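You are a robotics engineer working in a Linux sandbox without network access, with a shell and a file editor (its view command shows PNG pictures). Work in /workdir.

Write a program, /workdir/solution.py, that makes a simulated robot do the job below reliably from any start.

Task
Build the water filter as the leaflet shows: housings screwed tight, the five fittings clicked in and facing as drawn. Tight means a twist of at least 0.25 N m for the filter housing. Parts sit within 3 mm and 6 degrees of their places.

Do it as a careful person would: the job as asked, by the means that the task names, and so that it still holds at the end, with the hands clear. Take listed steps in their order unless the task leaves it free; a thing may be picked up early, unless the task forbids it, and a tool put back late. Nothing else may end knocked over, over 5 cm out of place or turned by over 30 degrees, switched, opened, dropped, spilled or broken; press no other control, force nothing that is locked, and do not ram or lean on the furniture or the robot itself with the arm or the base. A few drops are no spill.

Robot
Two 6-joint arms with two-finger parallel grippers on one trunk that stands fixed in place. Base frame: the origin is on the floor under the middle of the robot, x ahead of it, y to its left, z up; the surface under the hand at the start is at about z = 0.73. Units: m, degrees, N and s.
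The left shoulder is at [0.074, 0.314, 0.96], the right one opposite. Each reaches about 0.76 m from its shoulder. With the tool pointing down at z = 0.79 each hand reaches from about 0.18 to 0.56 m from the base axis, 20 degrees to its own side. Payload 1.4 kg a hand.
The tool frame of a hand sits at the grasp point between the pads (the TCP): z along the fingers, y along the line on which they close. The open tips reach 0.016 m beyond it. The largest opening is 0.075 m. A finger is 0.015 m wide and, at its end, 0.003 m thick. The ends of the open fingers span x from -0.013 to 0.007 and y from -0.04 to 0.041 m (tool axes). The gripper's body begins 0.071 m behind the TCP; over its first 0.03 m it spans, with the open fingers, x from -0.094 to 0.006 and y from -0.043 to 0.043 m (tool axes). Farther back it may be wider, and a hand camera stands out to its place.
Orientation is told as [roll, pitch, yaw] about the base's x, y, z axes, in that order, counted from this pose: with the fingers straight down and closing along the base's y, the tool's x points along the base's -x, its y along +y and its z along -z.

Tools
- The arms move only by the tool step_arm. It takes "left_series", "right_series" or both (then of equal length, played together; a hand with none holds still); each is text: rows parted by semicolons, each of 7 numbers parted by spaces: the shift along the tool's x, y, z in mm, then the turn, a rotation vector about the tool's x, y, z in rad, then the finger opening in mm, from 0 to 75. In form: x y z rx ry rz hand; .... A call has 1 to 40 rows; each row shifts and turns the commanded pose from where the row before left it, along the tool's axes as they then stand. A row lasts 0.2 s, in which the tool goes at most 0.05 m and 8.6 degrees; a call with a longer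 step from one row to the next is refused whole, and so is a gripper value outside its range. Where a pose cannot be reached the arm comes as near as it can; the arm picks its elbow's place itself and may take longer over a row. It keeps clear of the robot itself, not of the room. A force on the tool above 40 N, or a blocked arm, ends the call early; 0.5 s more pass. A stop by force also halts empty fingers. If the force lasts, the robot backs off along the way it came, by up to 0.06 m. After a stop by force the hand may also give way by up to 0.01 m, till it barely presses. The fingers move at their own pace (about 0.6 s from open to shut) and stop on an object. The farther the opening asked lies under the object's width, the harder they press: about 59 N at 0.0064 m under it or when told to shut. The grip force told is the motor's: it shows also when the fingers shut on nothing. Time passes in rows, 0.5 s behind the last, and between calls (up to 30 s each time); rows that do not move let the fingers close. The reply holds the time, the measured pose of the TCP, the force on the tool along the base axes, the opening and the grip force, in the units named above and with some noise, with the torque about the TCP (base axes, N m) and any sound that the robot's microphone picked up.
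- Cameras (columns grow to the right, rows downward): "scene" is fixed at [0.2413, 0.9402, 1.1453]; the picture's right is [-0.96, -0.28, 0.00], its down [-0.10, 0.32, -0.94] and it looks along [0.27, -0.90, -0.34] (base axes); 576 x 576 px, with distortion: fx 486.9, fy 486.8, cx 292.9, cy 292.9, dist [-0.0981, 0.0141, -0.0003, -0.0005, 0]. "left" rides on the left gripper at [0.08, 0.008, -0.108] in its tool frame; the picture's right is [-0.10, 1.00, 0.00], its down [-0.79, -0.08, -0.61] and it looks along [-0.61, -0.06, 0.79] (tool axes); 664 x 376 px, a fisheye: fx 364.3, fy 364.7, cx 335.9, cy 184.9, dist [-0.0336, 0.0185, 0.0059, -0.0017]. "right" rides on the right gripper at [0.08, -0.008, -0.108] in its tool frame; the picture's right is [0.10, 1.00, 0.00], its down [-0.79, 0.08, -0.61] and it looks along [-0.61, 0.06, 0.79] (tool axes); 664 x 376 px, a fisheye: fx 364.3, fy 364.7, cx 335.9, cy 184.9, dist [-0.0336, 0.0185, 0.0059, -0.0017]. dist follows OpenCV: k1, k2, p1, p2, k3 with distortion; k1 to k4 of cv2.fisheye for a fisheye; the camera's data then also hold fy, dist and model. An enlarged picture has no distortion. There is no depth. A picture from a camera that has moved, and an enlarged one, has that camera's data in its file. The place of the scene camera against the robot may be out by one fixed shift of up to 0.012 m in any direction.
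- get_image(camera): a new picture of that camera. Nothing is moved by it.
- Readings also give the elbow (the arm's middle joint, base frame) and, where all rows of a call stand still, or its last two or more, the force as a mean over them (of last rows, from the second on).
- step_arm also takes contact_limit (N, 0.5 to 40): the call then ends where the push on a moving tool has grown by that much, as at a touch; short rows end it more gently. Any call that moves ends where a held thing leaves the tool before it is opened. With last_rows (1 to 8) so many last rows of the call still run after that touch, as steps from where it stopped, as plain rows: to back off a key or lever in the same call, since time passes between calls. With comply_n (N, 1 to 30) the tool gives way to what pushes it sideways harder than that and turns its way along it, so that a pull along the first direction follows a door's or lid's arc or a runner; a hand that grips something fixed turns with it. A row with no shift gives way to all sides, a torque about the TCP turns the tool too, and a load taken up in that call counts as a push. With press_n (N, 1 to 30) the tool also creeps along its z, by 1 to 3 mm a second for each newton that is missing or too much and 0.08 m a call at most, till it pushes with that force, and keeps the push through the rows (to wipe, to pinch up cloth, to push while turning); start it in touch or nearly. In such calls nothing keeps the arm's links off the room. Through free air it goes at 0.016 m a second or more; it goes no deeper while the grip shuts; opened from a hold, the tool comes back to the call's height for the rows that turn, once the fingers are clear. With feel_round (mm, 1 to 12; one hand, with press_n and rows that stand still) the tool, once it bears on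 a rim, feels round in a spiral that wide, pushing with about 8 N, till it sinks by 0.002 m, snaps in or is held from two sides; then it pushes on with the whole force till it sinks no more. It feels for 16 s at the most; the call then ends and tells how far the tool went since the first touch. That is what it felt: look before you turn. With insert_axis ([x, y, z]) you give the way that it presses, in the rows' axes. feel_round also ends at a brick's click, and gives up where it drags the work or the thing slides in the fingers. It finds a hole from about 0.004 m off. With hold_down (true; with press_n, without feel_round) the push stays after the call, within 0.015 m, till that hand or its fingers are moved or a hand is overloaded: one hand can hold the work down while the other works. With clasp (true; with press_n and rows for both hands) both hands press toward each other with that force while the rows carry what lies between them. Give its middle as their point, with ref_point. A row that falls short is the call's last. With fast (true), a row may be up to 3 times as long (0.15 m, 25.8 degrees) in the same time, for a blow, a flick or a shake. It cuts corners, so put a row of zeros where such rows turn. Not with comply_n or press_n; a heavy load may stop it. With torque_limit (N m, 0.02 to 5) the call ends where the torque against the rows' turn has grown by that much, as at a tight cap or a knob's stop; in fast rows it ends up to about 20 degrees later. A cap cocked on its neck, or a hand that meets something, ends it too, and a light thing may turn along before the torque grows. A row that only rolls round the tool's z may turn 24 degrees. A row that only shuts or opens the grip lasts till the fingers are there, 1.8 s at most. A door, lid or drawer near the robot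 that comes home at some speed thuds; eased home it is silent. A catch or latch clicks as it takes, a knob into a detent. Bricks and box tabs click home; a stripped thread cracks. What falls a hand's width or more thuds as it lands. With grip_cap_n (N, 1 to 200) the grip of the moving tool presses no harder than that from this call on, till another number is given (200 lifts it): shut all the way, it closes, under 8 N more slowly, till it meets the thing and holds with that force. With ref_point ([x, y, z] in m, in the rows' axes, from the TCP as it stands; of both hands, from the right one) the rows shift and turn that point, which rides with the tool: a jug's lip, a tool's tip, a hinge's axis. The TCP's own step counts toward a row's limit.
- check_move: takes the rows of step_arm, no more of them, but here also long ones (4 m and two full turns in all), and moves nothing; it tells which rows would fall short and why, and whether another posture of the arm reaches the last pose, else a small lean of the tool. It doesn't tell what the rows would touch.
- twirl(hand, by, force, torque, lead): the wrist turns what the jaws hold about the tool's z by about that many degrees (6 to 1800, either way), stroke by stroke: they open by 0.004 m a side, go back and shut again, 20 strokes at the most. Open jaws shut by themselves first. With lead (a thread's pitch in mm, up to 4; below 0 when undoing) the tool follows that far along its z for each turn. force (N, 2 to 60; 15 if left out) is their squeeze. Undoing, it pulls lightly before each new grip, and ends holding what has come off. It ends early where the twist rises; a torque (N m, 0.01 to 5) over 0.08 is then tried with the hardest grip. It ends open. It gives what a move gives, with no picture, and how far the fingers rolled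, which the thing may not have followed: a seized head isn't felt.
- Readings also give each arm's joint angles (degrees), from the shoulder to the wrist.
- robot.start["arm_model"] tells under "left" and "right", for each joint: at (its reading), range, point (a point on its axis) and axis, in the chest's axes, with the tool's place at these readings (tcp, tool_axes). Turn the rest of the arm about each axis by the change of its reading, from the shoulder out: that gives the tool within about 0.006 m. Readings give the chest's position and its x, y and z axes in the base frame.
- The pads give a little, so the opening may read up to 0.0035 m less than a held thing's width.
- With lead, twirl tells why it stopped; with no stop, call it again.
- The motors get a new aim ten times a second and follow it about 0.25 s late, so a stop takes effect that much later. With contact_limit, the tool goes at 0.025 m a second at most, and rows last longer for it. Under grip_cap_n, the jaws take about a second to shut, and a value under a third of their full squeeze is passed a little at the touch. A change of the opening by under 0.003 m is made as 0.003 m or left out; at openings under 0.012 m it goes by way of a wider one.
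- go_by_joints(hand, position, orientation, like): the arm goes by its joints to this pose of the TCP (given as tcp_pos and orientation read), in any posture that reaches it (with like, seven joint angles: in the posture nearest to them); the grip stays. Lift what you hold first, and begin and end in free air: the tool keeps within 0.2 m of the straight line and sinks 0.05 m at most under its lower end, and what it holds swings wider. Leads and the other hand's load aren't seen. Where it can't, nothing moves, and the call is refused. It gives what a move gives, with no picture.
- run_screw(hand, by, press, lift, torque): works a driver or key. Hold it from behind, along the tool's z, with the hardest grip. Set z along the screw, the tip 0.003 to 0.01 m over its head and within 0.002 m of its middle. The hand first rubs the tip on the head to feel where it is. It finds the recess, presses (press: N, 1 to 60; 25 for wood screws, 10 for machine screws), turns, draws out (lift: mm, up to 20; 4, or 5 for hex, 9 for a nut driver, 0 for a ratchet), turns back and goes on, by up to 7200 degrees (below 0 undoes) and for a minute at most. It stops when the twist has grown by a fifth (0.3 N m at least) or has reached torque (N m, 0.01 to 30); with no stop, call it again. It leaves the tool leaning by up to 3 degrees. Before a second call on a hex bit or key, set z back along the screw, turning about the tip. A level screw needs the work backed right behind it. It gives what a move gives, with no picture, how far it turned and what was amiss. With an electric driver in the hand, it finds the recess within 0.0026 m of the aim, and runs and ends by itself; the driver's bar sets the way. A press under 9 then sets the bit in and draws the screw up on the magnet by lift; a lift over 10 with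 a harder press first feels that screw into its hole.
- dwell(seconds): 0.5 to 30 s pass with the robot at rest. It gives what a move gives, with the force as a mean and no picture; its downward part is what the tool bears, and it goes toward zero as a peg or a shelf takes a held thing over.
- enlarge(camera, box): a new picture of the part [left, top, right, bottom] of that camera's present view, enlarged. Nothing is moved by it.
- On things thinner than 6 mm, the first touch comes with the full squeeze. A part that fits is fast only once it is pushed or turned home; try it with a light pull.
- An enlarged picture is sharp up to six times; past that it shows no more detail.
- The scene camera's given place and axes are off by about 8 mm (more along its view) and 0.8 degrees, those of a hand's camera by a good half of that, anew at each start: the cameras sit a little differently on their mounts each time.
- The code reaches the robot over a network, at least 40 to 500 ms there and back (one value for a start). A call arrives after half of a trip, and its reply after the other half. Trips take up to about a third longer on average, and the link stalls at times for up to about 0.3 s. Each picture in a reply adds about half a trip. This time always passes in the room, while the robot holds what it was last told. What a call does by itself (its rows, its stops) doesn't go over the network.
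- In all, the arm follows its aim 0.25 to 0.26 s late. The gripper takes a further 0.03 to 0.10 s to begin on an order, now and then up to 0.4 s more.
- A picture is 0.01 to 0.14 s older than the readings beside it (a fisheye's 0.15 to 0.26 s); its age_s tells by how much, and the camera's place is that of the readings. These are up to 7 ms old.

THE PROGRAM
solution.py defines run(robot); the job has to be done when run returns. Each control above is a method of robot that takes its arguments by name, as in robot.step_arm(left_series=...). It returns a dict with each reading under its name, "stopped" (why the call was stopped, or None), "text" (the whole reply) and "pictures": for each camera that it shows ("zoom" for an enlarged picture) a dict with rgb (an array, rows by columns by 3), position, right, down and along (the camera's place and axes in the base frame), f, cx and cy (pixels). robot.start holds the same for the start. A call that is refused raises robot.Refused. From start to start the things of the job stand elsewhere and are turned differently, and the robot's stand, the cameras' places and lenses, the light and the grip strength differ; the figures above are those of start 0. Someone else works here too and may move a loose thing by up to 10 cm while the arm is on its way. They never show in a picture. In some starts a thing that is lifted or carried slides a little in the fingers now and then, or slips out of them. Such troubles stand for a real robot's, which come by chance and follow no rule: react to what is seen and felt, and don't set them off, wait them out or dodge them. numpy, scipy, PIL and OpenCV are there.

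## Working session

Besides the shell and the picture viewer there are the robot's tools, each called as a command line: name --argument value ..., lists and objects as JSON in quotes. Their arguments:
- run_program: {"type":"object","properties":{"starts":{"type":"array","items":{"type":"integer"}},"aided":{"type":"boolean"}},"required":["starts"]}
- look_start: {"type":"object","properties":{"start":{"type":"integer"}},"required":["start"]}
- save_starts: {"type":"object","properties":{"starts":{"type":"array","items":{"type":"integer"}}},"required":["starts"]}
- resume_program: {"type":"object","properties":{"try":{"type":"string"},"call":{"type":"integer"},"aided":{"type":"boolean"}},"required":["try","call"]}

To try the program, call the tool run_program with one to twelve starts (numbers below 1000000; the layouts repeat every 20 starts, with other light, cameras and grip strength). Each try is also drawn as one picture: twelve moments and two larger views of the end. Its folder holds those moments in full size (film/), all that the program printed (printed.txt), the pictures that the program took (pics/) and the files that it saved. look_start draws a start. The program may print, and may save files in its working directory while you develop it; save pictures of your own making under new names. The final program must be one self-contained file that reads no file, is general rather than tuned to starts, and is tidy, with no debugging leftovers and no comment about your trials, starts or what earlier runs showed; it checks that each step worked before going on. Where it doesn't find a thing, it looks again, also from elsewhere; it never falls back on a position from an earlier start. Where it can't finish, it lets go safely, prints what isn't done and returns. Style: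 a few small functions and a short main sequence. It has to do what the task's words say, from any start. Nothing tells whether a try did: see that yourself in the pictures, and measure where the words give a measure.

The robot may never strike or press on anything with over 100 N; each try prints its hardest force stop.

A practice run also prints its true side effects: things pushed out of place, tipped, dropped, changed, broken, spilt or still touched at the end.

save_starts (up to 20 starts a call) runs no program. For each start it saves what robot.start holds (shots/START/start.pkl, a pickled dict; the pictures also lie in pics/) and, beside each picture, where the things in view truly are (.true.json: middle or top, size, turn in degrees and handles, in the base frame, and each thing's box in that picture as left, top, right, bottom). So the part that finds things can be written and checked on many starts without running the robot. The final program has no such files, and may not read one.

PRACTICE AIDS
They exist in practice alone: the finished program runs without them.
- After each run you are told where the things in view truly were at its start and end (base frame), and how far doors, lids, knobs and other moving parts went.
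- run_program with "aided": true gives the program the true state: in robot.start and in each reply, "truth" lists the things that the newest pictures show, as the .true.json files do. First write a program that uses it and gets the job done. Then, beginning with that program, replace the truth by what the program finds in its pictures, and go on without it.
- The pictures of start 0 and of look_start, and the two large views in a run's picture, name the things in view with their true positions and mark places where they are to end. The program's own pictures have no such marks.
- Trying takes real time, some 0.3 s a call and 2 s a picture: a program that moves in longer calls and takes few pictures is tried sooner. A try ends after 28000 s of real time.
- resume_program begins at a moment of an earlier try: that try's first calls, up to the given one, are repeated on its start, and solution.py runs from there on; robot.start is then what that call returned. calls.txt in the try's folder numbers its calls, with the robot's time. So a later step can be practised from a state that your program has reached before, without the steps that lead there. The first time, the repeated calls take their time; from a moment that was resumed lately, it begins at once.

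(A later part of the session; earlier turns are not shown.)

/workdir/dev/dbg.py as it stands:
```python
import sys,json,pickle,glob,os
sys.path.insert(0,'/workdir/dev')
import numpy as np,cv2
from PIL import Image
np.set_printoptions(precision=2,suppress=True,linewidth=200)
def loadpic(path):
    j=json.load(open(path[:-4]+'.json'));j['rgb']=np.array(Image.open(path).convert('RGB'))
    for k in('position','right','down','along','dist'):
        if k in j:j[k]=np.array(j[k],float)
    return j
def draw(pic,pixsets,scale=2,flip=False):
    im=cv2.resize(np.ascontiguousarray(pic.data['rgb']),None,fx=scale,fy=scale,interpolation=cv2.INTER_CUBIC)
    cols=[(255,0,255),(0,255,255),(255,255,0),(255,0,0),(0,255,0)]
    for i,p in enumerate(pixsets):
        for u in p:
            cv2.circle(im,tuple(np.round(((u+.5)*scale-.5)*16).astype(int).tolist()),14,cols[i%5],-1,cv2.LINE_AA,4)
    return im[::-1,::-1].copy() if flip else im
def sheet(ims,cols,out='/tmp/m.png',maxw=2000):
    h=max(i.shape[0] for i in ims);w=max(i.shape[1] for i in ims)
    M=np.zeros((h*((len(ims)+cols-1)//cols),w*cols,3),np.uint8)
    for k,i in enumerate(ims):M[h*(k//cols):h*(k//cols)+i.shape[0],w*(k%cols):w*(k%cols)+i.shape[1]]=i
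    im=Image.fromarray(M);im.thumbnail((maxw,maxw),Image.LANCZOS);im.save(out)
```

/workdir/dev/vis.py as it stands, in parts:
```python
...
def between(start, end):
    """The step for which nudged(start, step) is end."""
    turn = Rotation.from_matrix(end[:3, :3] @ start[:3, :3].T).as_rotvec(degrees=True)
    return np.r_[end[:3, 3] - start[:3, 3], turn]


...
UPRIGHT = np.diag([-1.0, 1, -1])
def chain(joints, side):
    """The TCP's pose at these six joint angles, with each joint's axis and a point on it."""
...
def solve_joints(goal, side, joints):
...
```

```bash
cd /workdir && ls -l --time-style=full-iso runs/006_start*/{solution.py,log.pkl} | awk '{print $7,$9}'; cat > /tmp/r1.py <<'E'
import sys;sys.path.insert(0,'/workdir/dev')
from dbg import *
from vis import *
LO=np.array([-148,-88,2,-88,2,-118]);HI=np.array([173,118,175,88,178,118])
def pose(p,lean,head,roll=0):
    M=np.eye(4);M[:3,:3]=Rotation.from_euler('ZXY',[head,roll,-lean],degrees=True).as_matrix()@UPRIGHT;M[:3,3]=p;return M
def ik(M,s):
    q=solve_joints(M,s,np.array([20.,40,70,45,90,0]));e=np.abs(between(chain(q,s)[0],M)).max()
    return q.round(0) if e<.1 and np.all((q>LO)&(q<HI)) else '-'
print('brace left')
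for y in(97,120,150):
  for head,lean in((-90,25),(-90,38),(-90,55),(90,-25),(90,-38)):
    print(y,head,lean,ik(pose((567,y,910),lean,head),1),ik(pose((567,y,925),lean,head),1),ik(pose((567,y,925),lean,head,-5*np.sign(head)*-1),1),ik(pose((567,y,925),lean,head,5*np.sign(head)*-1),1),ik(pose((380,y,760),lean,head),1))
print('housing right')
for y in(140,55,-30):
  for lean in(45,55,65):
    print(y,lean,[ik(pose((567,y,z),lean,hd),-1) for z in(990,880) for hd in (20,40)])
print('elbow')
for lean in(40,45,50):print(lean,[ik(pose((487,177,z),lean,hd),-1) for z in(820,) for hd in (0,30,48,70,90)])
E
python3 /tmp/r1.py
```

```text
06:56:37.303411681 runs/006_start1/log.pkl
06:55:20.461162018 runs/006_start1/solution.py
06:56:34.371411812 runs/006_start4/log.pkl
06:55:20.798562405 runs/006_start4/solution.py
brace left
97 -90 25 - - - - [ 28.  34. 114.  19.  68. -59.]
97 -90 38 - - - [ 15.  58.  33.  73.  55. -71.] [ 23.  33. 121.   9.  55. -62.]
97 -90 55 [ 10.  59.  42.  66.  36. -73.] [ 10.  59.  37.  70.  36. -73.] - [ 10.  52.  51.  58.  37. -73.] [ 16.  36. 127.  -4.  38. -63.]
97 90 -25 [ 10.  67.  26.  83.  65. 101.] - - - [ 16.  37. 122.  14.  66. 108.]
97 90 -38 - [ 7. 62. 38. 74. 52. 99.] - [ 8. 55. 51. 63. 53. 99.] [ 12.  41. 124.   6.  53. 105.]
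120 -90 25 - - - - [ 25.  33. 117.  19.  67. -63.]
120 -90 38 - - - [ 13.  56.  37.  73.  54. -74.] [ 19.  32. 122.  11.  54. -66.]
120 -90 55 [  8.  59.  41.  69.  36. -77.] [  8.  60.  36.  74.  36. -77.] - [  8.  52.  51.  61.  36. -77.] [ 12.  35. 126.   2.  37. -69.]
120 90 -25 [ 8. 65. 29. 82. 65. 99.] - - [ 8. 56. 43. 72. 66. 99.] [ 12.  36. 123.  15.  66. 103.]
120 90 -38 [ 5. 61. 42. 73. 52. 96.] [ 5. 62. 38. 76. 52. 96.] - [ 5. 55. 51. 65. 53. 96.] [  8.  41. 124.   9.  52. 100.]
150 -90 25 - - - [ 14.  63.  20.  86.  67. -75.] [ 20.  31. 119.  20.  67. -68.]
150 -90 38 - - - [  9.  55.  39.  74.  53. -78.] [ 14.  31. 123.  15.  53. -72.]
150 -90 55 [  4.  60.  38.  76.  35. -82.] [  4.  62.  32.  80.  35. -82.] - [  4.  53.  49.  67.  36. -82.] [  7.  35. 125.  10.  36. -78.]
150 90 -25 - - - [ 5. 55. 44. 73. 65. 95.] [  7.  36. 123.  18.  65.  98.]
150 90 -38 [ 1. 62. 40. 76. 52. 92.] - - - [  2.  41. 123.  14.  52.  93.]
housing right
140 45 ['-', '-', '-', '-']
140 55 ['-', '-', array([ 45.,  65.,  43.,  20., 110.,  15.]), array([41., 61., 51., 13., 91.,  1.])]
140 65 [array([ 46.,  54.,  46.,  18., 113.,  12.]), array([41., 49., 55., 11., 91.,  1.]), array([ 46.,  58.,  63.,  -4., 113.,  12.]), array([ 41.,  55.,  70., -10.,  91.,   1.])]
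55 45 ['-', array([34., 60., 20., 55., 86., -4.]), array([ 37.,  54.,  57.,  25., 102.,  12.]), array([34., 53., 59., 23., 86., -4.])]
55 55 [array([ 38.,  43.,  57.,  26., 105.,  11.]), array([34., 42., 60., 23., 85., -4.]), array([ 38.,  48.,  75.,   3., 105.,  11.]), array([34., 46., 78.,  1., 85., -4.])]
55 65 [array([ 39.,  36.,  76.,   4., 107.,   8.]), array([34., 35., 79.,  1., 84., -3.]), array([ 39.,  45.,  88., -17., 107.,   8.]), array([ 34.,  44.,  90., -19.,  84.,  -3.])]
-30 45 [array([29., 39., 59., 38., 97.,  7.]), array([ 26.,  40.,  58.,  39.,  80., -10.]), array([29., 42., 79., 14., 97.,  7.]), array([ 26.,  42.,  78.,  15.,  80., -10.])]
-30 55 [array([30., 30., 79., 16., 98.,  6.]), array([25., 31., 78., 17., 78., -9.]), array([30., 37., 94., -6., 98.,  6.]), array([25., 38., 93., -5., 78., -9.])]
-30 65 [array([30., 26., 93., -4., 99.,  4.]), array([25., 26., 93., -3., 76., -7.]), array([ 30.,  36., 105., -25.,  99.,   4.]), array([ 25.,  36., 104., -24.,  76.,  -7.])]
elbow
40 ['-', array([ 50.,  74.,  30.,  38., 103.,  16.]), array([48., 70., 38., 32., 90.,  0.]), array([ 45.,  76.,  25.,  41.,  74., -19.]), '-']
45 ['-', array([ 51.,  66.,  49.,  23., 105.,  15.]), array([48., 63., 54., 18., 90.,  0.]), array([ 45.,  67.,  46.,  25.,  73., -18.]), '-']
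50 ['-', array([ 51.,  61.,  60.,  11., 106.,  14.]), array([48., 59., 64.,  6., 90.,  0.]), array([ 44.,  62.,  58.,  13.,  71., -17.]), array([ 41.,  73.,  34.,  34.,  55., -36.])]
```

```bash
cd /workdir && ls dev && cat dev/vis.py
```

```text
base.py
cal1.py
cal2.py
dbg.py
e1.py
e2.py
fing.py
geo.py
mont.py
vis.py
import cv2
import numpy as np
from scipy.spatial.transform import Rotation

# ---------------------------------------------------------------- frames (mm, degrees)


def frame(position=(0, 0, 0), turn=(0, 0, 0)):
    """A 4x4 pose from a position and a rotation vector."""
    pose = np.eye(4)
    pose[:3, :3] = Rotation.from_rotvec(turn, degrees=True).as_matrix()
    pose[:3, 3] = position
    return pose


def carry(pose, points):
    return np.asarray(points, float) @ pose[:3, :3].T + pose[:3, 3]


def inverse(pose):
    return np.linalg.inv(pose)


def nudged(pose, step):
    """The pose shifted by step[:3] and turned about its own origin by step[3:], in outer axes."""
    moved = frame(turn=step[3:]) @ pose
    moved[:3, 3] = pose[:3, 3] + step[:3]
    return moved


def between(start, end):
    """The step for which nudged(start, step) is end."""
    turn = Rotation.from_matrix(end[:3, :3] @ start[:3, :3].T).as_rotvec(degrees=True)
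    return np.r_[end[:3, 3] - start[:3, 3], turn]


# ---------------------------------------------------------------- shapes


class Shape:
    """The edges that a thing shows, and the convex solids with which it hides others."""

    def __init__(self):
        self.edges = np.zeros((0, 6))
        self.flanks = []
        self.solids = []

    def line(self, a, b, spacing=4):
        a, b = np.array(a, float), np.array(b, float)
        length = np.linalg.norm(b - a)
        count = max(1, int(length / spacing))
        points = a + np.outer((np.arange(count) + 0.5) / count, b - a)
        self.edges = np.vstack([self.edges, np.hstack([points, np.tile((b - a) / length, (count, 1))])])
        return self

    def loop(self, corners, spacing=4):
        for a, b in zip(corners, np.roll(corners, 1, axis=0)):
            self.line(a, b, spacing)
        return self

    def circle(self, radius, z, at=np.eye(4)):
        angle = np.linspace(0, 2 * np.pi, int(np.clip(2 * radius, 16, 48)), endpoint=False)
        c, s, zero = np.cos(angle), np.sin(angle), 0 * angle
        points = carry(at, np.c_[radius * c, radius * s, zero + z])
        self.edges = np.vstack([self.edges, np.hstack([points, np.c_[-s, c, zero] @ at[:3, :3].T])])
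        return self

    def box(self, low, high, spacing=4):
        (x0, y0, z0), (x1, y1, z1) = low, high
        plan = [(x0, y0), (x1, y0), (x1, y1), (x0, y1)]
        for z in (z0, z1):
            self.loop([(x, y, z) for x, y in plan], spacing)
        for x, y in plan:
            self.line((x, y, z0), (x, y, z1), spacing)
        self.solids.append((np.c_[np.vstack([np.eye(3), -np.eye(3)]), np.r_[high, np.negative(low)]], None))
        return self

    def turned(self, profile, bore=0, at=np.eye(4)):
        """A solid of revolution from its (radius, z) outline, bottom to top."""
        for radius, z in profile:
            self.circle(radius, z, at)
        for (r0, z0), (r1, z1) in zip(profile, profile[1:]):
            if z1 > z0:
                self.flanks.append((r0, z0, r1, z1, at))
                hollow = cone_planes(bore + 1, z0 - 9, bore + 1, z1 + 9, at) if bore else None
                self.solids.append((cone_planes(r0, z0, r1, z1, at), hollow))
        if bore:
            self.circle(bore, profile[0][1], at).circle(bore, profile[-1][1], at)
        return self

    def outline(self, eye):
        """Edge points with their directions, the flanks' included, as seen from eye."""
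        found = [self.edges]
        for r0, z0, r1, z1, at in self.flanks:
            x, y, z = carry(inverse(at), eye)
            cosine = (r0 + (r1 - r0) * (z - z0) / (z1 - z0)) / max(np.hypot(x, y), 1e-6)
            if abs(cosine) < 1 and z1 - z0 > 3:
                for angle in np.arctan2(y, x) + np.arccos(cosine) * np.array([1, -1]):
                    out = np.array([np.cos(angle), np.sin(angle), 0])
                    ends = carry(at, [out * r0 + (0, 0, z0), out * r1 + (0, 0, z1)])
                    found.append(Shape().line(*ends, spacing=3).edges)
        return np.vstack(found)

    def hides(self, points, eye, margin=-0.4):
        """Which points lie behind this shape, grown by margin."""
        hidden = np.zeros(len(points), bool)
        for planes, hollow in self.solids:
            enter, leave = crossing(planes, points, eye, margin)
            enter, leave = np.maximum(enter, 0), np.minimum(leave, 1)
            struck = enter < leave
            if hollow is not None:
                start, end = crossing(hollow, points, eye, -margin - 1)
                struck &= (start > enter) | (end < leave)
            hidden |= struck
        return hidden


def cone_planes(r0, z0, r1, z1, at):
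    angle = np.linspace(0, 2 * np.pi, 24, endpoint=False)
    slope = (r1 - r0) / (z1 - z0)
    sides = np.c_[np.cos(angle), np.sin(angle), np.full(24, -slope), np.full(24, r0 - slope * z0)]
    planes = np.vstack([sides / np.hypot(1, slope), [0, 0, 1, z1], [0, 0, -1, -z0]])
    normals = planes[:, :3] @ at[:3, :3].T
    return np.c_[normals, planes[:, 3] + normals @ at[:3, 3]]


def crossing(planes, points, eye, margin):
    """Where the rays from the points to the eye enter and leave a convex solid (0 to 1)."""
    room = planes[:, 3] + margin - points @ planes[:, :3].T
    rate = (eye - points) @ planes[:, :3].T
    share = room / np.where(np.abs(rate) < 1e-9, 1e-9, rate)
    return np.where(rate < 0, share, -np.inf).max(1), np.where(rate >= 0, share, np.inf).min(1)


# ---------------------------------------------------------------- pictures

GAMMA = 1.8


class Picture:
    def __init__(self, data):
        self.data = data
        self.told = np.eye(4)
        self.told[:3] = np.c_[data["right"], data["down"], data["along"], np.multiply(data["position"], 1000)]
        self.told[:3, :3] = Rotation.from_matrix(self.told[:3, :3]).as_matrix()
        self.pose = self.told.copy()
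        self.rgb = cv2.GaussianBlur(np.asarray(data["rgb"], np.float32), (0, 0), 0.7)
        self.tone = np.log(self.rgb + 25)

    def project(self, points):
        """Pixels of points that are given in the camera's own frame."""
        data = self.data
        side = np.maximum(np.hypot(points[..., 0], points[..., 1]), 1e-9)
        if data.get("model") == "fisheye":
            angle = np.arctan2(side, points[..., 2])
            out = angle * np.polyval(np.r_[data["dist"][::-1], 1], np.minimum(angle, 1.3) ** 2)
        else:
            out = side / np.maximum(points[..., 2], 1e-3)
        return points[..., :2] * (out / side)[..., None] * (data["f"], data.get("fy", data["f"])) + (data["cx"], data["cy"])

    def within(self, pixels, border=3):
        return np.all((pixels > border) & (pixels < np.array(self.rgb.shape[1::-1]) - 1 - border), axis=-1)


def sample(image, pixels):
    flat = pixels.reshape(len(pixels), -1, 2).astype(np.float32)
    values = cv2.remap(image, flat[..., 0], flat[..., 1], cv2.INTER_LINEAR, borderMode=cv2.BORDER_REPLICATE)
    return values.reshape(pixels.shape[:-1] + image.shape[2:])


def visible_edges(picture, shape, pose, blockers=()):
    """The shape's edges that show when it has this pose in the camera's frame; blockers are (shape, pose, margin)."""
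    eye = inverse(pose)[:3, 3]
    edges = shape.outline(eye)
    edges = edges[picture.within(picture.project(carry(pose, edges[:, :3])))]
    edges = edges[~shape.hides(edges[:, :3], eye)]
    for other, place, margin in blockers:
        edges = edges[~other.hides(carry(inverse(place) @ pose, edges[:, :3]), inverse(place)[:3, 3], margin)]
    return edges


def pixels_and_normals(picture, edges, pose):
    pixels = picture.project(carry(pose, edges[:, :3]))
    along = picture.project(carry(pose, edges[:, :3] + 0.1 * edges[:, 3:])) - pixels
    along /= np.maximum(np.linalg.norm(along, axis=1, keepdims=True), 1e-9)
    return pixels, along[:, ::-1] * (-1, 1)


def nearest_edges(picture, pixels, normals, reach):
    """For each pixel, how far along its normal the picture has an edge, and how clear that is (0 to 1)."""
    offsets = np.arange(-reach - 1.5, reach + 1.6, 0.5)
    line = pixels[:, None] + offsets[:, None] * normals[:, None]
    aside = 1.2 * normals[:, None, ::-1] * (1, -1)
    light = sum(sample(picture.rgb, line + k * aside) for k in (-1, 0, 1)) / 3
    light = 255 * (light / 255) ** GAMMA
    steep = np.linalg.norm((light[:, 2:] - light[:, :-2]) / (light.mean(1, keepdims=True) + 25), axis=2)
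    before, middle, after = steep[:, :-2], steep[:, 1:-1], steep[:, 2:]
    clear = middle ** 2 / (middle ** 2 + 0.05 ** 2)
    merit = (middle >= before) * (middle >= after) * clear * middle ** 0.3 * np.exp(-(offsets[2:-2] / reach) ** 2)
    pick = np.arange(len(pixels)), merit.argmax(1)
    fine = (after[pick] - before[pick]) / np.maximum(2 * middle[pick] - before[pick] - after[pick], 1e-6)
    return offsets[2:-2][pick[1]] + 0.25 * np.clip(fine, -1, 1), clear[pick] * (merit[pick] > 0)


def fit(sights, spread, start=None, reaches=(8, 6, 4, 3, 2, 2, 2)):
    """Lay edges onto pictures. Each sight is (picture, edges, pose_of), where pose_of(x) is the edges' pose in
    the camera's frame for the unknowns x, which are expected within spread of zero. Returns x, its covariance
    and, for each sight, the share of the edges that were met."""
    spread = np.asarray(spread, float)
    x = np.zeros(len(spread)) if start is None else np.array(start, float)
    for reach in reaches:
        normal, right, shares = np.diag(spread ** -2), -x * spread ** -2, []
        for picture, edges, pose_of in sights:
            if not len(edges):
                shares.append(0.0)
                continue
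            pixels, normals = pixels_and_normals(picture, edges, pose_of(x))
            slopes = np.array([((picture.project(carry(pose_of(x + step), edges[:, :3])) - pixels) * normals).sum(1)
                               for step in 0.01 * np.eye(len(x))]).T / 0.01
            miss, clear = nearest_edges(picture, pixels, normals, reach)
            weight = clear * picture.within(pixels) / (1 + (2.5 * miss / reach) ** 2)
            normal += slopes.T @ (slopes * weight[:, None])
            right += slopes.T @ (weight * miss)
            shares.append(np.mean((clear > 0.3) & (np.abs(miss) < 1.2)))
        x = x + np.linalg.solve(normal, right)
    return x, np.linalg.inv(normal), shares


def edge_map(picture, blur):
    """Edge strength for each of eight normal directions."""
    dx, dy = (cv2.Sobel(picture.tone, cv2.CV_32F, i, 1 - i) / 8 for i in (1, 0))
    total = (dx ** 2 + dy ** 2).sum(2)
    maps = []
    for angle in np.arange(8) * np.pi / 8:
        power = ((dx * np.cos(angle) + dy * np.sin(angle)) ** 2).sum(2)
        strength = ((power / (total + 1e-9)) ** 4 * total / (total + 0.05 ** 2)).astype(np.float32)
        maps.append(cv2.GaussianBlur(strength, (0, 0), blur) - cv2.GaussianBlur(strength, (0, 0), 4 * blur))
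    return np.array(maps)


def edge_scores(picture, edges, poses, blur=2):
    """How well the edges lie on the picture's for each of many poses in the camera's frame."""
    maps = edge_map(picture, blur)
    scores = []
    for batch in np.array_split(poses, 1 + len(poses) * len(edges) // 200000):
        points = edges[:, :3] @ batch[:, :3, :3].transpose(0, 2, 1) + batch[:, None, :3, 3]
        pixels = picture.project(points)
        along = picture.project(points + edges[:, 3:] @ batch[:, :3, :3].transpose(0, 2, 1)) - pixels
        way = np.round(np.arctan2(along[..., 0], -along[..., 1]) * 8 / np.pi).astype(int) % 8
        inside = picture.within(pixels)
        column, row = np.moveaxis(np.round(pixels * inside[..., None]).astype(int), -1, 0)
        scores.append((maps[way, row, column] * inside).mean(1))
    return np.concatenate(scores)


# ---------------------------------------------------------------- the gripper

FINGER_BACK = [(5.9, 3.14, 12.4), (6.0, 5.06, 1.4), (6.0, 7.37, -11.6), (6.8, 13.94, -29.6), (6.8, 21.5, -47.6)]
FINGER_FRONT = [(-12.7, 0.77, 10.4), (-22.1, 0.77, -1.6), (-29.6, 0.77, -13.6), (-37.1, 0.77, -25.6)]


def hull(corners):
    from scipy.spatial import ConvexHull
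    return np.unique(ConvexHull(corners).equations.round(6), axis=0) * (1, 1, 1, -1), None


def gripper(width):
    shape = Shape().box((-94, -43, -140), (6, 43, -62))
    shape.edges = shape.edges[:0]
    for side in (1, -1):
        def placed(points):
            return (np.array(points) + (0, width / 2, 0)) * (1, side, 1)
        for curve in (FINGER_BACK, FINGER_FRONT)[:1 + (width > 30)]:
            for a, b in zip(placed(curve), placed(curve)[1:]):
                shape.line(a, b, 2.5)
        shape.line(*placed([(3.8, 0.5, 18.2), (3.8, 2, 18.2)]), 0.5)
        shape.solids.append(hull(placed([(6, 0, 16), (-9, 0, 16), (6, 3, 16), (-9, 3, 16),
                                         (6, 0, -12), (-29, 0, -12), (6, 7.5, -12), (-29, 5, -12)])))
        shape.solids.append(hull(placed([(6, 0, -12), (-29, 0, -12), (6, 7.5, -12), (-29, 5, -12),
                                         (6, 0, -66), (-66, 0, -66), (6, 28, -66), (-66, 20, -66)])))
    return shape


# ---------------------------------------------------------------- the arms' build

UPRIGHT = np.diag([-1.0, 1, -1])


def chain(joints, side):
    """The TCP's pose at these six joint angles, with each joint's axis and a point on it."""
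    links = [((60, 300 * side, 960), (0, 0, -side)), ((20, 0, 0), (0, 1, 0)), ((0, 0, 264), (0, 1, 0)),
             ((-60, 0, 245), (0, 1, 0)), ((0, 0, 73.5), (-side, 0, 0)), ((0, 0, 0), (0, 0, -side))]
    pose, axes, points = np.eye(4), [], []
    for (offset, axis), angle in zip(links, joints - np.array([0, 0, 0, 0, 90, 0])):
        pose = pose @ frame(offset, np.multiply(axis, angle))
        axes.append(pose[:3, :3] @ axis)
        points.append(pose[:3, 3])
    return pose @ frame((44.1, 0, 166.8)), np.array(axes), np.array(points)


def jacobian(joints, side):
    pose, axes, points = chain(joints, side)
    return pose, np.vstack([np.radians(np.cross(axes, pose[:3, 3] - points)).T, axes.T])


def solve_joints(goal, side, joints):
    for _ in range(30):
        pose, slopes = jacobian(joints, side)
        step = np.linalg.solve(slopes.T @ slopes + 1e-4 * np.eye(6), slopes.T @ between(pose, goal))
        joints = joints + step / max(1, np.abs(step).max() / 15)
        if np.abs(step).max() < 1e-3:
            break
    return joints
```

```bash
cd /workdir && cat dev/base.py && cat dev/e2.py && cat dev/geo.py && cat dev/dbg.py && cat dev/cal2.py
```

```text
import pickle, time
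import numpy as np
from scipy.spatial.transform import Rotation as Ro
R0=np.diag([-1.,1,-1])
def T(R,p):
    M=np.eye(4);M[:3,:3]=R;M[:3,3]=p;return M
def pose(p,lean=0,head=0,spin=0):
    R=Ro.from_euler('ZYZ',[head,-lean,spin],degrees=True).as_matrix()@R0
    return T(R,p)
def read(r,h):
    return T(Ro.from_euler('xyz',r[h+'_orientation'],degrees=True).as_matrix()@R0,r[h+'_tcp_pos'])
def rows(A,B,w,step=0.03,ang=6,n=None):
    d=B[:3,3]-A[:3,3];rv=Ro.from_matrix(A[:3,:3].T@B[:3,:3]).as_rotvec()
    n=n or int(max(1,np.ceil(np.linalg.norm(d)/step),np.ceil(np.degrees(np.linalg.norm(rv))/ang)))
    out=[]
    for i in range(n):
        R=A[:3,:3]@Ro.from_rotvec(rv*i/n).as_matrix()
        out.append(' '.join('%.3f'%v for v in R.T@d/n*1000)+' '+' '.join('%.6f'%v for v in rv/n)+' %.2f'%w)
    return out
def diff(A,B):
    return np.r_[(B[:3,3]-A[:3,3])*1000,np.degrees(Ro.from_matrix(B[:3,:3]@A[:3,:3].T).as_rotvec())]
np.set_printoptions(precision=2,suppress=True,linewidth=200)
def run(robot):
    log=[]
    cmd={h:read(robot.start,h) for h in('left','right')}
    rng=np.random.default_rng(1)
    def zoom(h,box):
        log.append(dict(h=h,zoom=robot.enlarge(camera=h,box=box)['pictures']['zoom']))
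    def go(h,B,w=75,pic=True,tag=''):
        rr=rows(cmd[h],B,w)+['0 0 0 0 0 0 %.1f'%w]*4
        r=robot.step_arm(**{h+'_series':';'.join(rr)})
        cmd[h]=B
        e=dict(h=h,cmd=B,r={k:v for k,v in r.items() if k!='truth'},tag=tag,w=w)
        if pic: e['pic']=robot.get_image(camera=h)['pictures'][h]
        log.append(e)
    h='left'
    go(h,pose([.33,.3,1.0],0,0))
    for p,l,hd,sp,w in [([.45,.2,.95],0,0,0,75),([.42,.1,.90],5,-20,30,75),([.5,.055,.88],20,-25,0,50),([.567,.055,.84],25,-25,0,40),([.567,.055,.835],25,-25,0,40),([.567,.055,.84],25,-25,0,40),([.55,.055,.84],25,-25,0,40),([.567,.055,.84],25,-25,0,40),([.567,.04,.84],25,-25,0,40),([.567,.055,.84],25,-25,0,40),
        ([.567,-.03,.84],35,-30,0,20),([.54,.055,.87],25,-25,40,0),([.54,.055,.87],25,-25,-40,75),([.567,.14,.83],20,-15,0,75),([.487,.115,.82],10,0,0,10),([.487,.055,.82],30,0,0,30),([.40,.1,.82],20,-10,0,75),([.45,.2,.95],10,0,70,75),([.45,.2,.95],10,0,-60,75),([.395,.3,.80],25,0,0,75),([.495,.3,.80],25,0,0,75),([.50,.3,.9],45,0,0,75),([.56,.3,.9],25,0,0,75),([.40,.35,.95],0,0,0,75)]:
        go(h,pose(p,l,hd,sp),w)
    go(h,pose([.42,.16,.90],30,-60,0),75)
    h='right'
    go(h,pose([.35,-.25,1.0],0,0))
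    for p,l,hd,sp,w in [([.385,-.24,.83],30,0,0,75),([.385,-.15,.83],30,0,0,40),([.36,-.2,.95],15,0,0,75),([.5,-.2,.95],30,0,0,20),([.52,-.15,.96],10,0,60,75),([.5,-.1,.97],30,20,0,0),([.55,-.03,.90],35,25,0,75),([.487,-.0,.85],10,25,0,75),([.487,-.0,.85],30,0,0,50),([.38,.0,.85],10,25,0,75),([.40,-.05,.88],10,0,0,75),([.40,-.05,.88],10,0,50,75),([.35,-.1,1.0],10,0,0,75),([.40,-.1,.93],35,65,0,75)]:
        go(h,pose(p,l,hd,sp),w)
        if p[0]==.385: zoom(h,[166,0,498,188])
    zoom('right',[166,0,498,188]);zoom('right',[166,94,498,282])
    go('left',pose([.42,.06,.90],0,0,0),75);go('right',pose([.40,-.1,.93],35,65,0),75)
    go('left',pose([.42,.06,.90],0,0,0),0);go('right',pose([.40,-.1,.93],35,65,0),75)
    go('left',pose([.42,.06,.90],0,0,-80),75);go('right',pose([.40,-.1,.93],35,65,0),75)
    pickle.dump(dict(log=log,start=robot.start),open('log.pkl','wb'))
from vis import *
G=dict(bx=75,by=145,bh=30,px=-43,p1=60,p2=122,pr=6.1,cx=37,cy=85,co=23,ci=19.5,ch=13,cc=1,sr=5,sh=24,sc=1.5,lx0=-13,lx1=-1,lw=27,
 rr=28.5,ri=23.5,kr=20,kh=11,kt=17,tr=17,th=92,tp=5,hr=27.5,hh=115,ht=21,hz=120,hp=5,ar=6.6,ox0=335,ox1=665,oy0=-378,oy1=485,X=530,Y=55)
G.update({'bx': 77.5, 'by': 145.43, 'bh': 30, 'px': -45.27, 'cx': 35.1, 'X':532.5,'lx0':-14.7,'lx1':-3.6,'ox1':663,'oy0':-374,'sr':6,'ci':19,'kh':10,'hh':114,'ht':20,'hz':119})
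def base(g):
    s=Shape().box((-g['bx'],-g['by'],-g['bh']),(g['bx'],g['by'],0),5)
    for y in(g['p2'],g['p1'],0,-g['p1'],-g['p2']):s.circle(g['pr'],0,frame((g['px'],y,0)))
    for y in(g['cy'],0,-g['cy']):
        at=frame((g['cx'],y,0))
        s.turned([(g['co'],0),(g['co'],g['ch'])],g['ci'],at).turned([(g['sr'],0),(g['sr'],g['sh']-g['sc']),(g['sr']-g['sc'],g['sh'])],0,at)
        s.loop([(g['lx0'],y-g['lw'],0),(g['lx1'],y-g['lw'],0),(g['lx1'],y+g['lw'],0),(g['lx0'],y+g['lw'],0)])
    return s
def scene(g):
    o=[(base(g),frame((g['X'],g['Y'],775)))]
    o.append((Shape().loop([(g['ox0'],g['oy0'],0),(g['ox1'],g['oy0'],0),(g['ox1'],g['oy1'],0),(g['ox0'],g['oy1'],0)],10),frame((0,0,745))))
    ring=Shape().turned([(g['rr'],0),(g['rr'],5)],g['ri'])
    cap=Shape().turned([(g['kr'],0),(g['kr'],g['kh']),(g['kt'],15)])
    cart=Shape().turned([(g['tr'],0),(g['tr'],g['th']),(g['tp'],g['th']),(g['tp'],102)])
    hous=Shape().turned([(g['hr'],0),(g['hr'],g['hh']),(g['ht'],g['hz']),(g['hp'],g['hz']),(g['hp'],132)])
    brace=Shape().box((-14,-105,0),(14,105,12))
    for y in(-85,0,85):brace.circle(g['ar'],12,frame((0,y,0)))
    o+=[(ring,frame((395,y,753)))for y in(267,345,423)]+[(cap,frame((495,y,745)))for y in(265,345,425)]+[(cart,frame((595,y,745)))for y in(265,345,425)]+[(hous,frame((595,y,745)))for y in(-155,-240,-325)]+[(brace,frame((380,55,745)))]
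    return o
def world_edges(pic,sc,extra=()):
    W=inverse(pic.pose);out=[]
    for i,(s,p) in enumerate(sc):
        e=visible_edges(pic,s,W@p,[(a,W@b,0.5) for j,(a,b) in enumerate(sc) if j!=i and j!=1]+list(extra))
        out.append(np.c_[carry(p,e[:,:3]),e[:,3:]@p[:3,:3].T])
    return np.vstack(out)
import sys,json,pickle,glob,os
sys.path.insert(0,'/workdir/dev')
import numpy as np,cv2
from PIL import Image
np.set_printoptions(precision=2,suppress=True,linewidth=200)
def loadpic(path):
    j=json.load(open(path[:-4]+'.json'));j['rgb']=np.array(Image.open(path).convert('RGB'))
    for k in('position','right','down','along','dist'):
        if k in j:j[k]=np.array(j[k],float)
    return j
def draw(pic,pixsets,scale=2,flip=False):
    im=cv2.resize(np.ascontiguousarray(pic.data['rgb']),None,fx=scale,fy=scale,interpolation=cv2.INTER_CUBIC)
    cols=[(255,0,255),(0,255,255),(255,255,0),(255,0,0),(0,255,0)]
    for i,p in enumerate(pixsets):
        for u in p:
            cv2.circle(im,tuple(np.round(((u+.5)*scale-.5)*16).astype(int).tolist()),14,cols[i%5],-1,cv2.LINE_AA,4)
    return im[::-1,::-1].copy() if flip else im
def sheet(ims,cols,out='/tmp/m.png',maxw=2000):
    h=max(i.shape[0] for i in ims);w=max(i.shape[1] for i in ims)
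    M=np.zeros((h*((len(ims)+cols-1)//cols),w*cols,3),np.uint8)
    for k,i in enumerate(ims):M[h*(k//cols):h*(k//cols)+i.shape[0],w*(k%cols):w*(k%cols)+i.shape[1]]=i
    im=Image.fromarray(M);im.thumbnail((maxw,maxw),Image.LANCZOS);im.save(out)
from dbg import *
from geo import *
from fing import MOUNT
V=pickle.load(open('/tmp/cal1.pkl','rb'));X=pickle.load(open('/tmp/mounts.pkl','rb'))
keys=list(G);g=np.array([G[k] for k in keys],float);g0=g.copy();n=len(g)
for v in V:
    v['p']=Picture(v['e']['pic']);v['mount']=nudged(MOUNT[v['h']],X[(v['run'],v['h'])]-np.array([-.8,0,1.6,0,0,0]))
    v['grip']=gripper(v['e']['r'][v['h']+'_width']*1000)
def alledges(sc,eye):
    o=[]
    for s,p in sc:
        e=s.outline(carry(inverse(p),eye));o.append(np.c_[carry(p,e[:,:3]),e[:,3:]@p[:3,:3].T])
    return np.vstack(o)
for it,reach in enumerate((4,3,3,2,2)):
    sc=scene(dict(zip(keys,g+1e-3)));scs=[scene(dict(zip(keys,g+1e-3+d))) for d in 1e-4*np.eye(n)]
    N=np.eye(n)/3**2;b=-(g-g0)/9;back=[];res=[]
    use=V[it%2::2] if it<4 else V
    for v in use:
        p=v['p'];P=v['pose'];eye=P[:3,3];W=inverse(P);E=alledges(sc,eye)
        k=p.within(p.project(carry(W,E[:,:3])));idx=np.where(k)[0]
        for s,q in sc+[(v['grip'],P@inverse(v['mount']))]:
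            idx=idx[~s.hides(carry(inverse(q),E[idx,:3]),carry(inverse(q),eye),1.5 if s is v['grip'] else -.4)]
        px,nr=pixels_and_normals(p,E[idx],W);J=[]
        for s2 in scs:
            E2=alledges(s2,eye);J.append(((p.project(carry(W,E2[idx,:3]))-px)*nr).sum(1)/1e-4 if len(E2)==len(E) else 0*px[:,0])
        for d in .01*np.eye(6):J.append(((p.project(carry(inverse(nudged(P,d)),E[idx,:3]))-px)*nr).sum(1)/.01)
        J=np.array(J).T;m,c=nearest_edges(p,px,nr,reach);wt=c/(1+(2.5*m/reach)**2);A=J.T@(J*wt[:,None])+np.diag([0]*n+[.01]*6);r=J.T@(wt*m);res+=list(m[c>.5])
        Ci=np.linalg.inv(A[n:,n:]);N+=A[:n,:n]-A[:n,n:]@Ci@A[n:,:n];b+=r[:n]-A[:n,n:]@Ci@r[n:];back.append((v,Ci,r[n:],A[n:,:n]))
    dg=np.linalg.solve(N,b);g=g+dg
    for v,Ci,r,A in back:v['pose']=nudged(v['pose'],Ci@(r-A@dg));v['C']=Ci
    print(np.median(np.abs(res)),flush=True)
print({k:round(float(x),2) for k,x in zip(keys,g)})
for v in V:v.pop('p');v.pop('grip')
pickle.dump(V,open('/tmp/cal2.pkl','wb'));pickle.dump(dict(zip(keys,g)),open('/tmp/G.pkl','wb'))
```

View /workdir/start0/pics/000_scene.png

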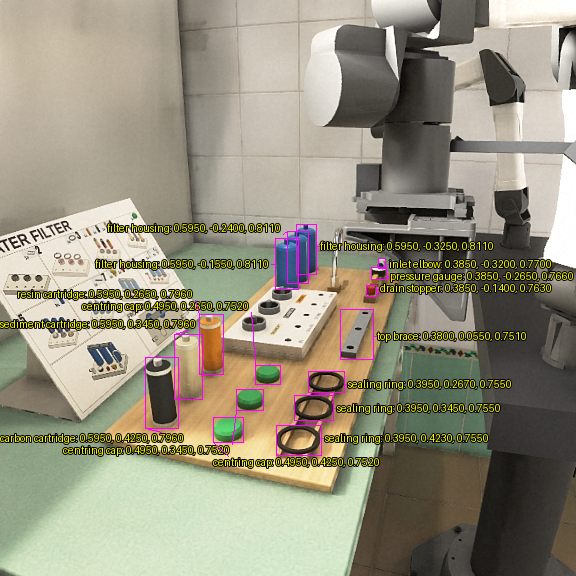

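```bash
cd /workdir && ls runs runs/006_start4/pics | head -80; ls runs/*/pics/*zoom.png; cat dev/mont.py; cat dev/fing.py
```

```text
runs:
002_start1
003_start16
004_start10
005_start0
006_start1
006_start4

runs/006_start4/pics:
000_left.json
000_left.png
000_right.json
000_right.png
000_scene.json
000_scene.png
002_left.json
002_left.png
005_left.json
005_left.png
007_left.json
007_left.png
010_left.json
010_left.png
012_left.json
012_left.png
014_left.json
014_left.png
017_left.json
017_left.png
019_left.json
019_left.png
021_left.json
021_left.png
024_left.json
024_left.png
026_left.json
026_left.png
028_left.json
028_left.png
031_left.json
031_left.png
033_left.json
033_left.png
036_left.json
036_left.png
038_left.json
038_left.png
040_left.json
040_left.png
043_left.json
043_left.png
045_left.json
045_left.png
048_left.json
048_left.png
050_left.json
050_left.png
053_left.json
053_left.png
055_left.json
055_left.png
057_left.json
057_left.png
060_left.json
060_left.png
062_left.json
062_left.png
065_right.json
065_right.png
067_right.json
067_right.png
068_zoom.json
068_zoom.png
070_right.json
070_right.png
072_zoom.json
072_zoom.png
074_right.json
074_right.png
077_right.json
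runs/003_start16/pics/001_zoom.png
runs/003_start16/pics/002_zoom.png
runs/003_start16/pics/003_zoom.png
runs/003_start16/pics/004_zoom.png
runs/003_start16/pics/005_zoom.png
runs/003_start16/pics/006_zoom.png
runs/003_start16/pics/007_zoom.png
runs/003_start16/pics/008_zoom.png
runs/003_start16/pics/009_zoom.png
runs/003_start16/pics/010_zoom.png
runs/004_start10/pics/001_zoom.png
runs/004_start10/pics/002_zoom.png
runs/004_start10/pics/003_zoom.png
runs/004_start10/pics/004_zoom.png
runs/004_start10/pics/005_zoom.png
runs/004_start10/pics/006_zoom.png
runs/004_start10/pics/007_zoom.png
runs/004_start10/pics/008_zoom.png
runs/004_start10/pics/009_zoom.png
runs/006_start1/pics/071_zoom.png
runs/006_start1/pics/074_zoom.png
runs/006_start1/pics/105_zoom.png
runs/006_start1/pics/106_zoom.png
runs/006_start4/pics/068_zoom.png
runs/006_start4/pics/072_zoom.png
runs/006_start4/pics/102_zoom.png
runs/006_start4/pics/103_zoom.png
#!/usr/bin/env python3
import sys
from PIL import Image, ImageDraw
# usage: mont.py out cols scale files...
out,cols,scale=sys.argv[1],int(sys.argv[2]),float(sys.argv[3])
fs=sys.argv[4:]
ims=[Image.open(f).convert('RGB') for f in fs]
ims=[i.resize((int(i.width*scale),int(i.height*scale)),Image.LANCZOS) for i in ims]
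w=max(i.width for i in ims);h=max(i.height for i in ims)
rows=(len(ims)+cols-1)//cols
M=Image.new('RGB',(w*cols,h*rows))
for k,i in enumerate(ims):
    d=ImageDraw.Draw(i); d.text((3,3),fs[k].split('/')[-1],fill=(255,0,255))
    M.paste(i,(w*(k%cols),h*(k//cols)))
M.save(out)
from dbg import *
from vis import *
from scipy.optimize import least_squares
def tcp_of(r,h):
    t=np.eye(4);t[:3,:3]=Rotation.from_euler('xyz',r[h+'_orientation'],degrees=True).as_matrix()@np.diag([-1,1,-1]);t[:3,3]=np.array(r[h+'_tcp_pos'])*1000;return t
groups={}
for run in('005_start0','006_start1','006_start4'):
    D=pickle.load(open(f'runs/{run}/log.pkl','rb'));L=[e for e in D['log'] if 'pic' in e]
    for e in L:
        h=e['h'];g=groups.setdefault((run,h),[])
        if sum(abs(w-e['w'])<2 for _,w,_ in g)<3: g.append((Picture(e['pic']),e['r'][h+'_width']*1000,tcp_of(e['r'],h)))
for s in range(20):
    d=pickle.load(open(f'shots/{s}/start.pkl','rb'))
    if s not in(0,1,4):
      for h in('left','right'):groups[(s,h)]=[(Picture(d['pictures'][h]),d[h+'_width']*1000,tcp_of(d,h))]
MOUNT={}
for h in('left','right'):
    Ms=[inverse(t)@p.told for (r,hh),g in groups.items() if hh==h for p,w,t in g]
    MOUNT[h]=frame(np.mean([m[:3,3] for m in Ms],0),Rotation.from_matrix([m[:3,:3] for m in Ms]).mean().as_rotvec(degrees=True))
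if __name__=='__main__':
  for h in MOUNT:print(h,np.round(MOUNT[h][:3],4).tolist(),Rotation.from_matrix(MOUNT[h][:3,:3]).as_rotvec(degrees=True))
  p=groups[('006_start4','left')][0][0];W=inverse(MOUNT['left'])
  pts={'tipR':[(1,75,424,135),(1,20,355,137),(-1,75,230,149),(-1,20,295,142)],'k1':[(1,75,457,172),(1,20,377,181),(-1,75,201,189),(-1,20,272,186)],'k2':[(1,75,533,241),(1,20,443,255),(-1,75,121,276),(-1,20,197,274)],'k3':[(1,75,566,308),(1,20,467,330),(-1,75,104,301),(-1,20,183,310)],
  'in1':[(1,75,419,148),(-1,75,239,168),(-1,20,302,161)],'in2':[(1,75,428,240),(-1,75,240,255),(-1,20,305,250)]}
  for k,v in pts.items():
    def f(x):return np.r_[np.concatenate([p.project(carry(W,np.array([x[0]+3,s*(w/2+x[1])-3,x[2]])))-(a,b) for s,w,a,b in v]),x[1]*(10 if k[:2]=='in' else 0)]
    s=least_squares(f,[0,0,0]);print(k,s.x,s.fun)
```

```bash
cd /workdir && python3 dev/mont.py /tmp/m.png 3 1 runs/006_start4/pics/068_zoom.png runs/006_start4/pics/072_zoom.png runs/006_start4/pics/102_zoom.png runs/006_start4/pics/103_zoom.png runs/006_start4/pics/067_right.png runs/006_start4/pics/074_right.png; python3 dev/mont.py /tmp/m2.png 3 1 runs/003_start16/pics/00[1-6]_zoom.png
```

```text
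(no output)
```

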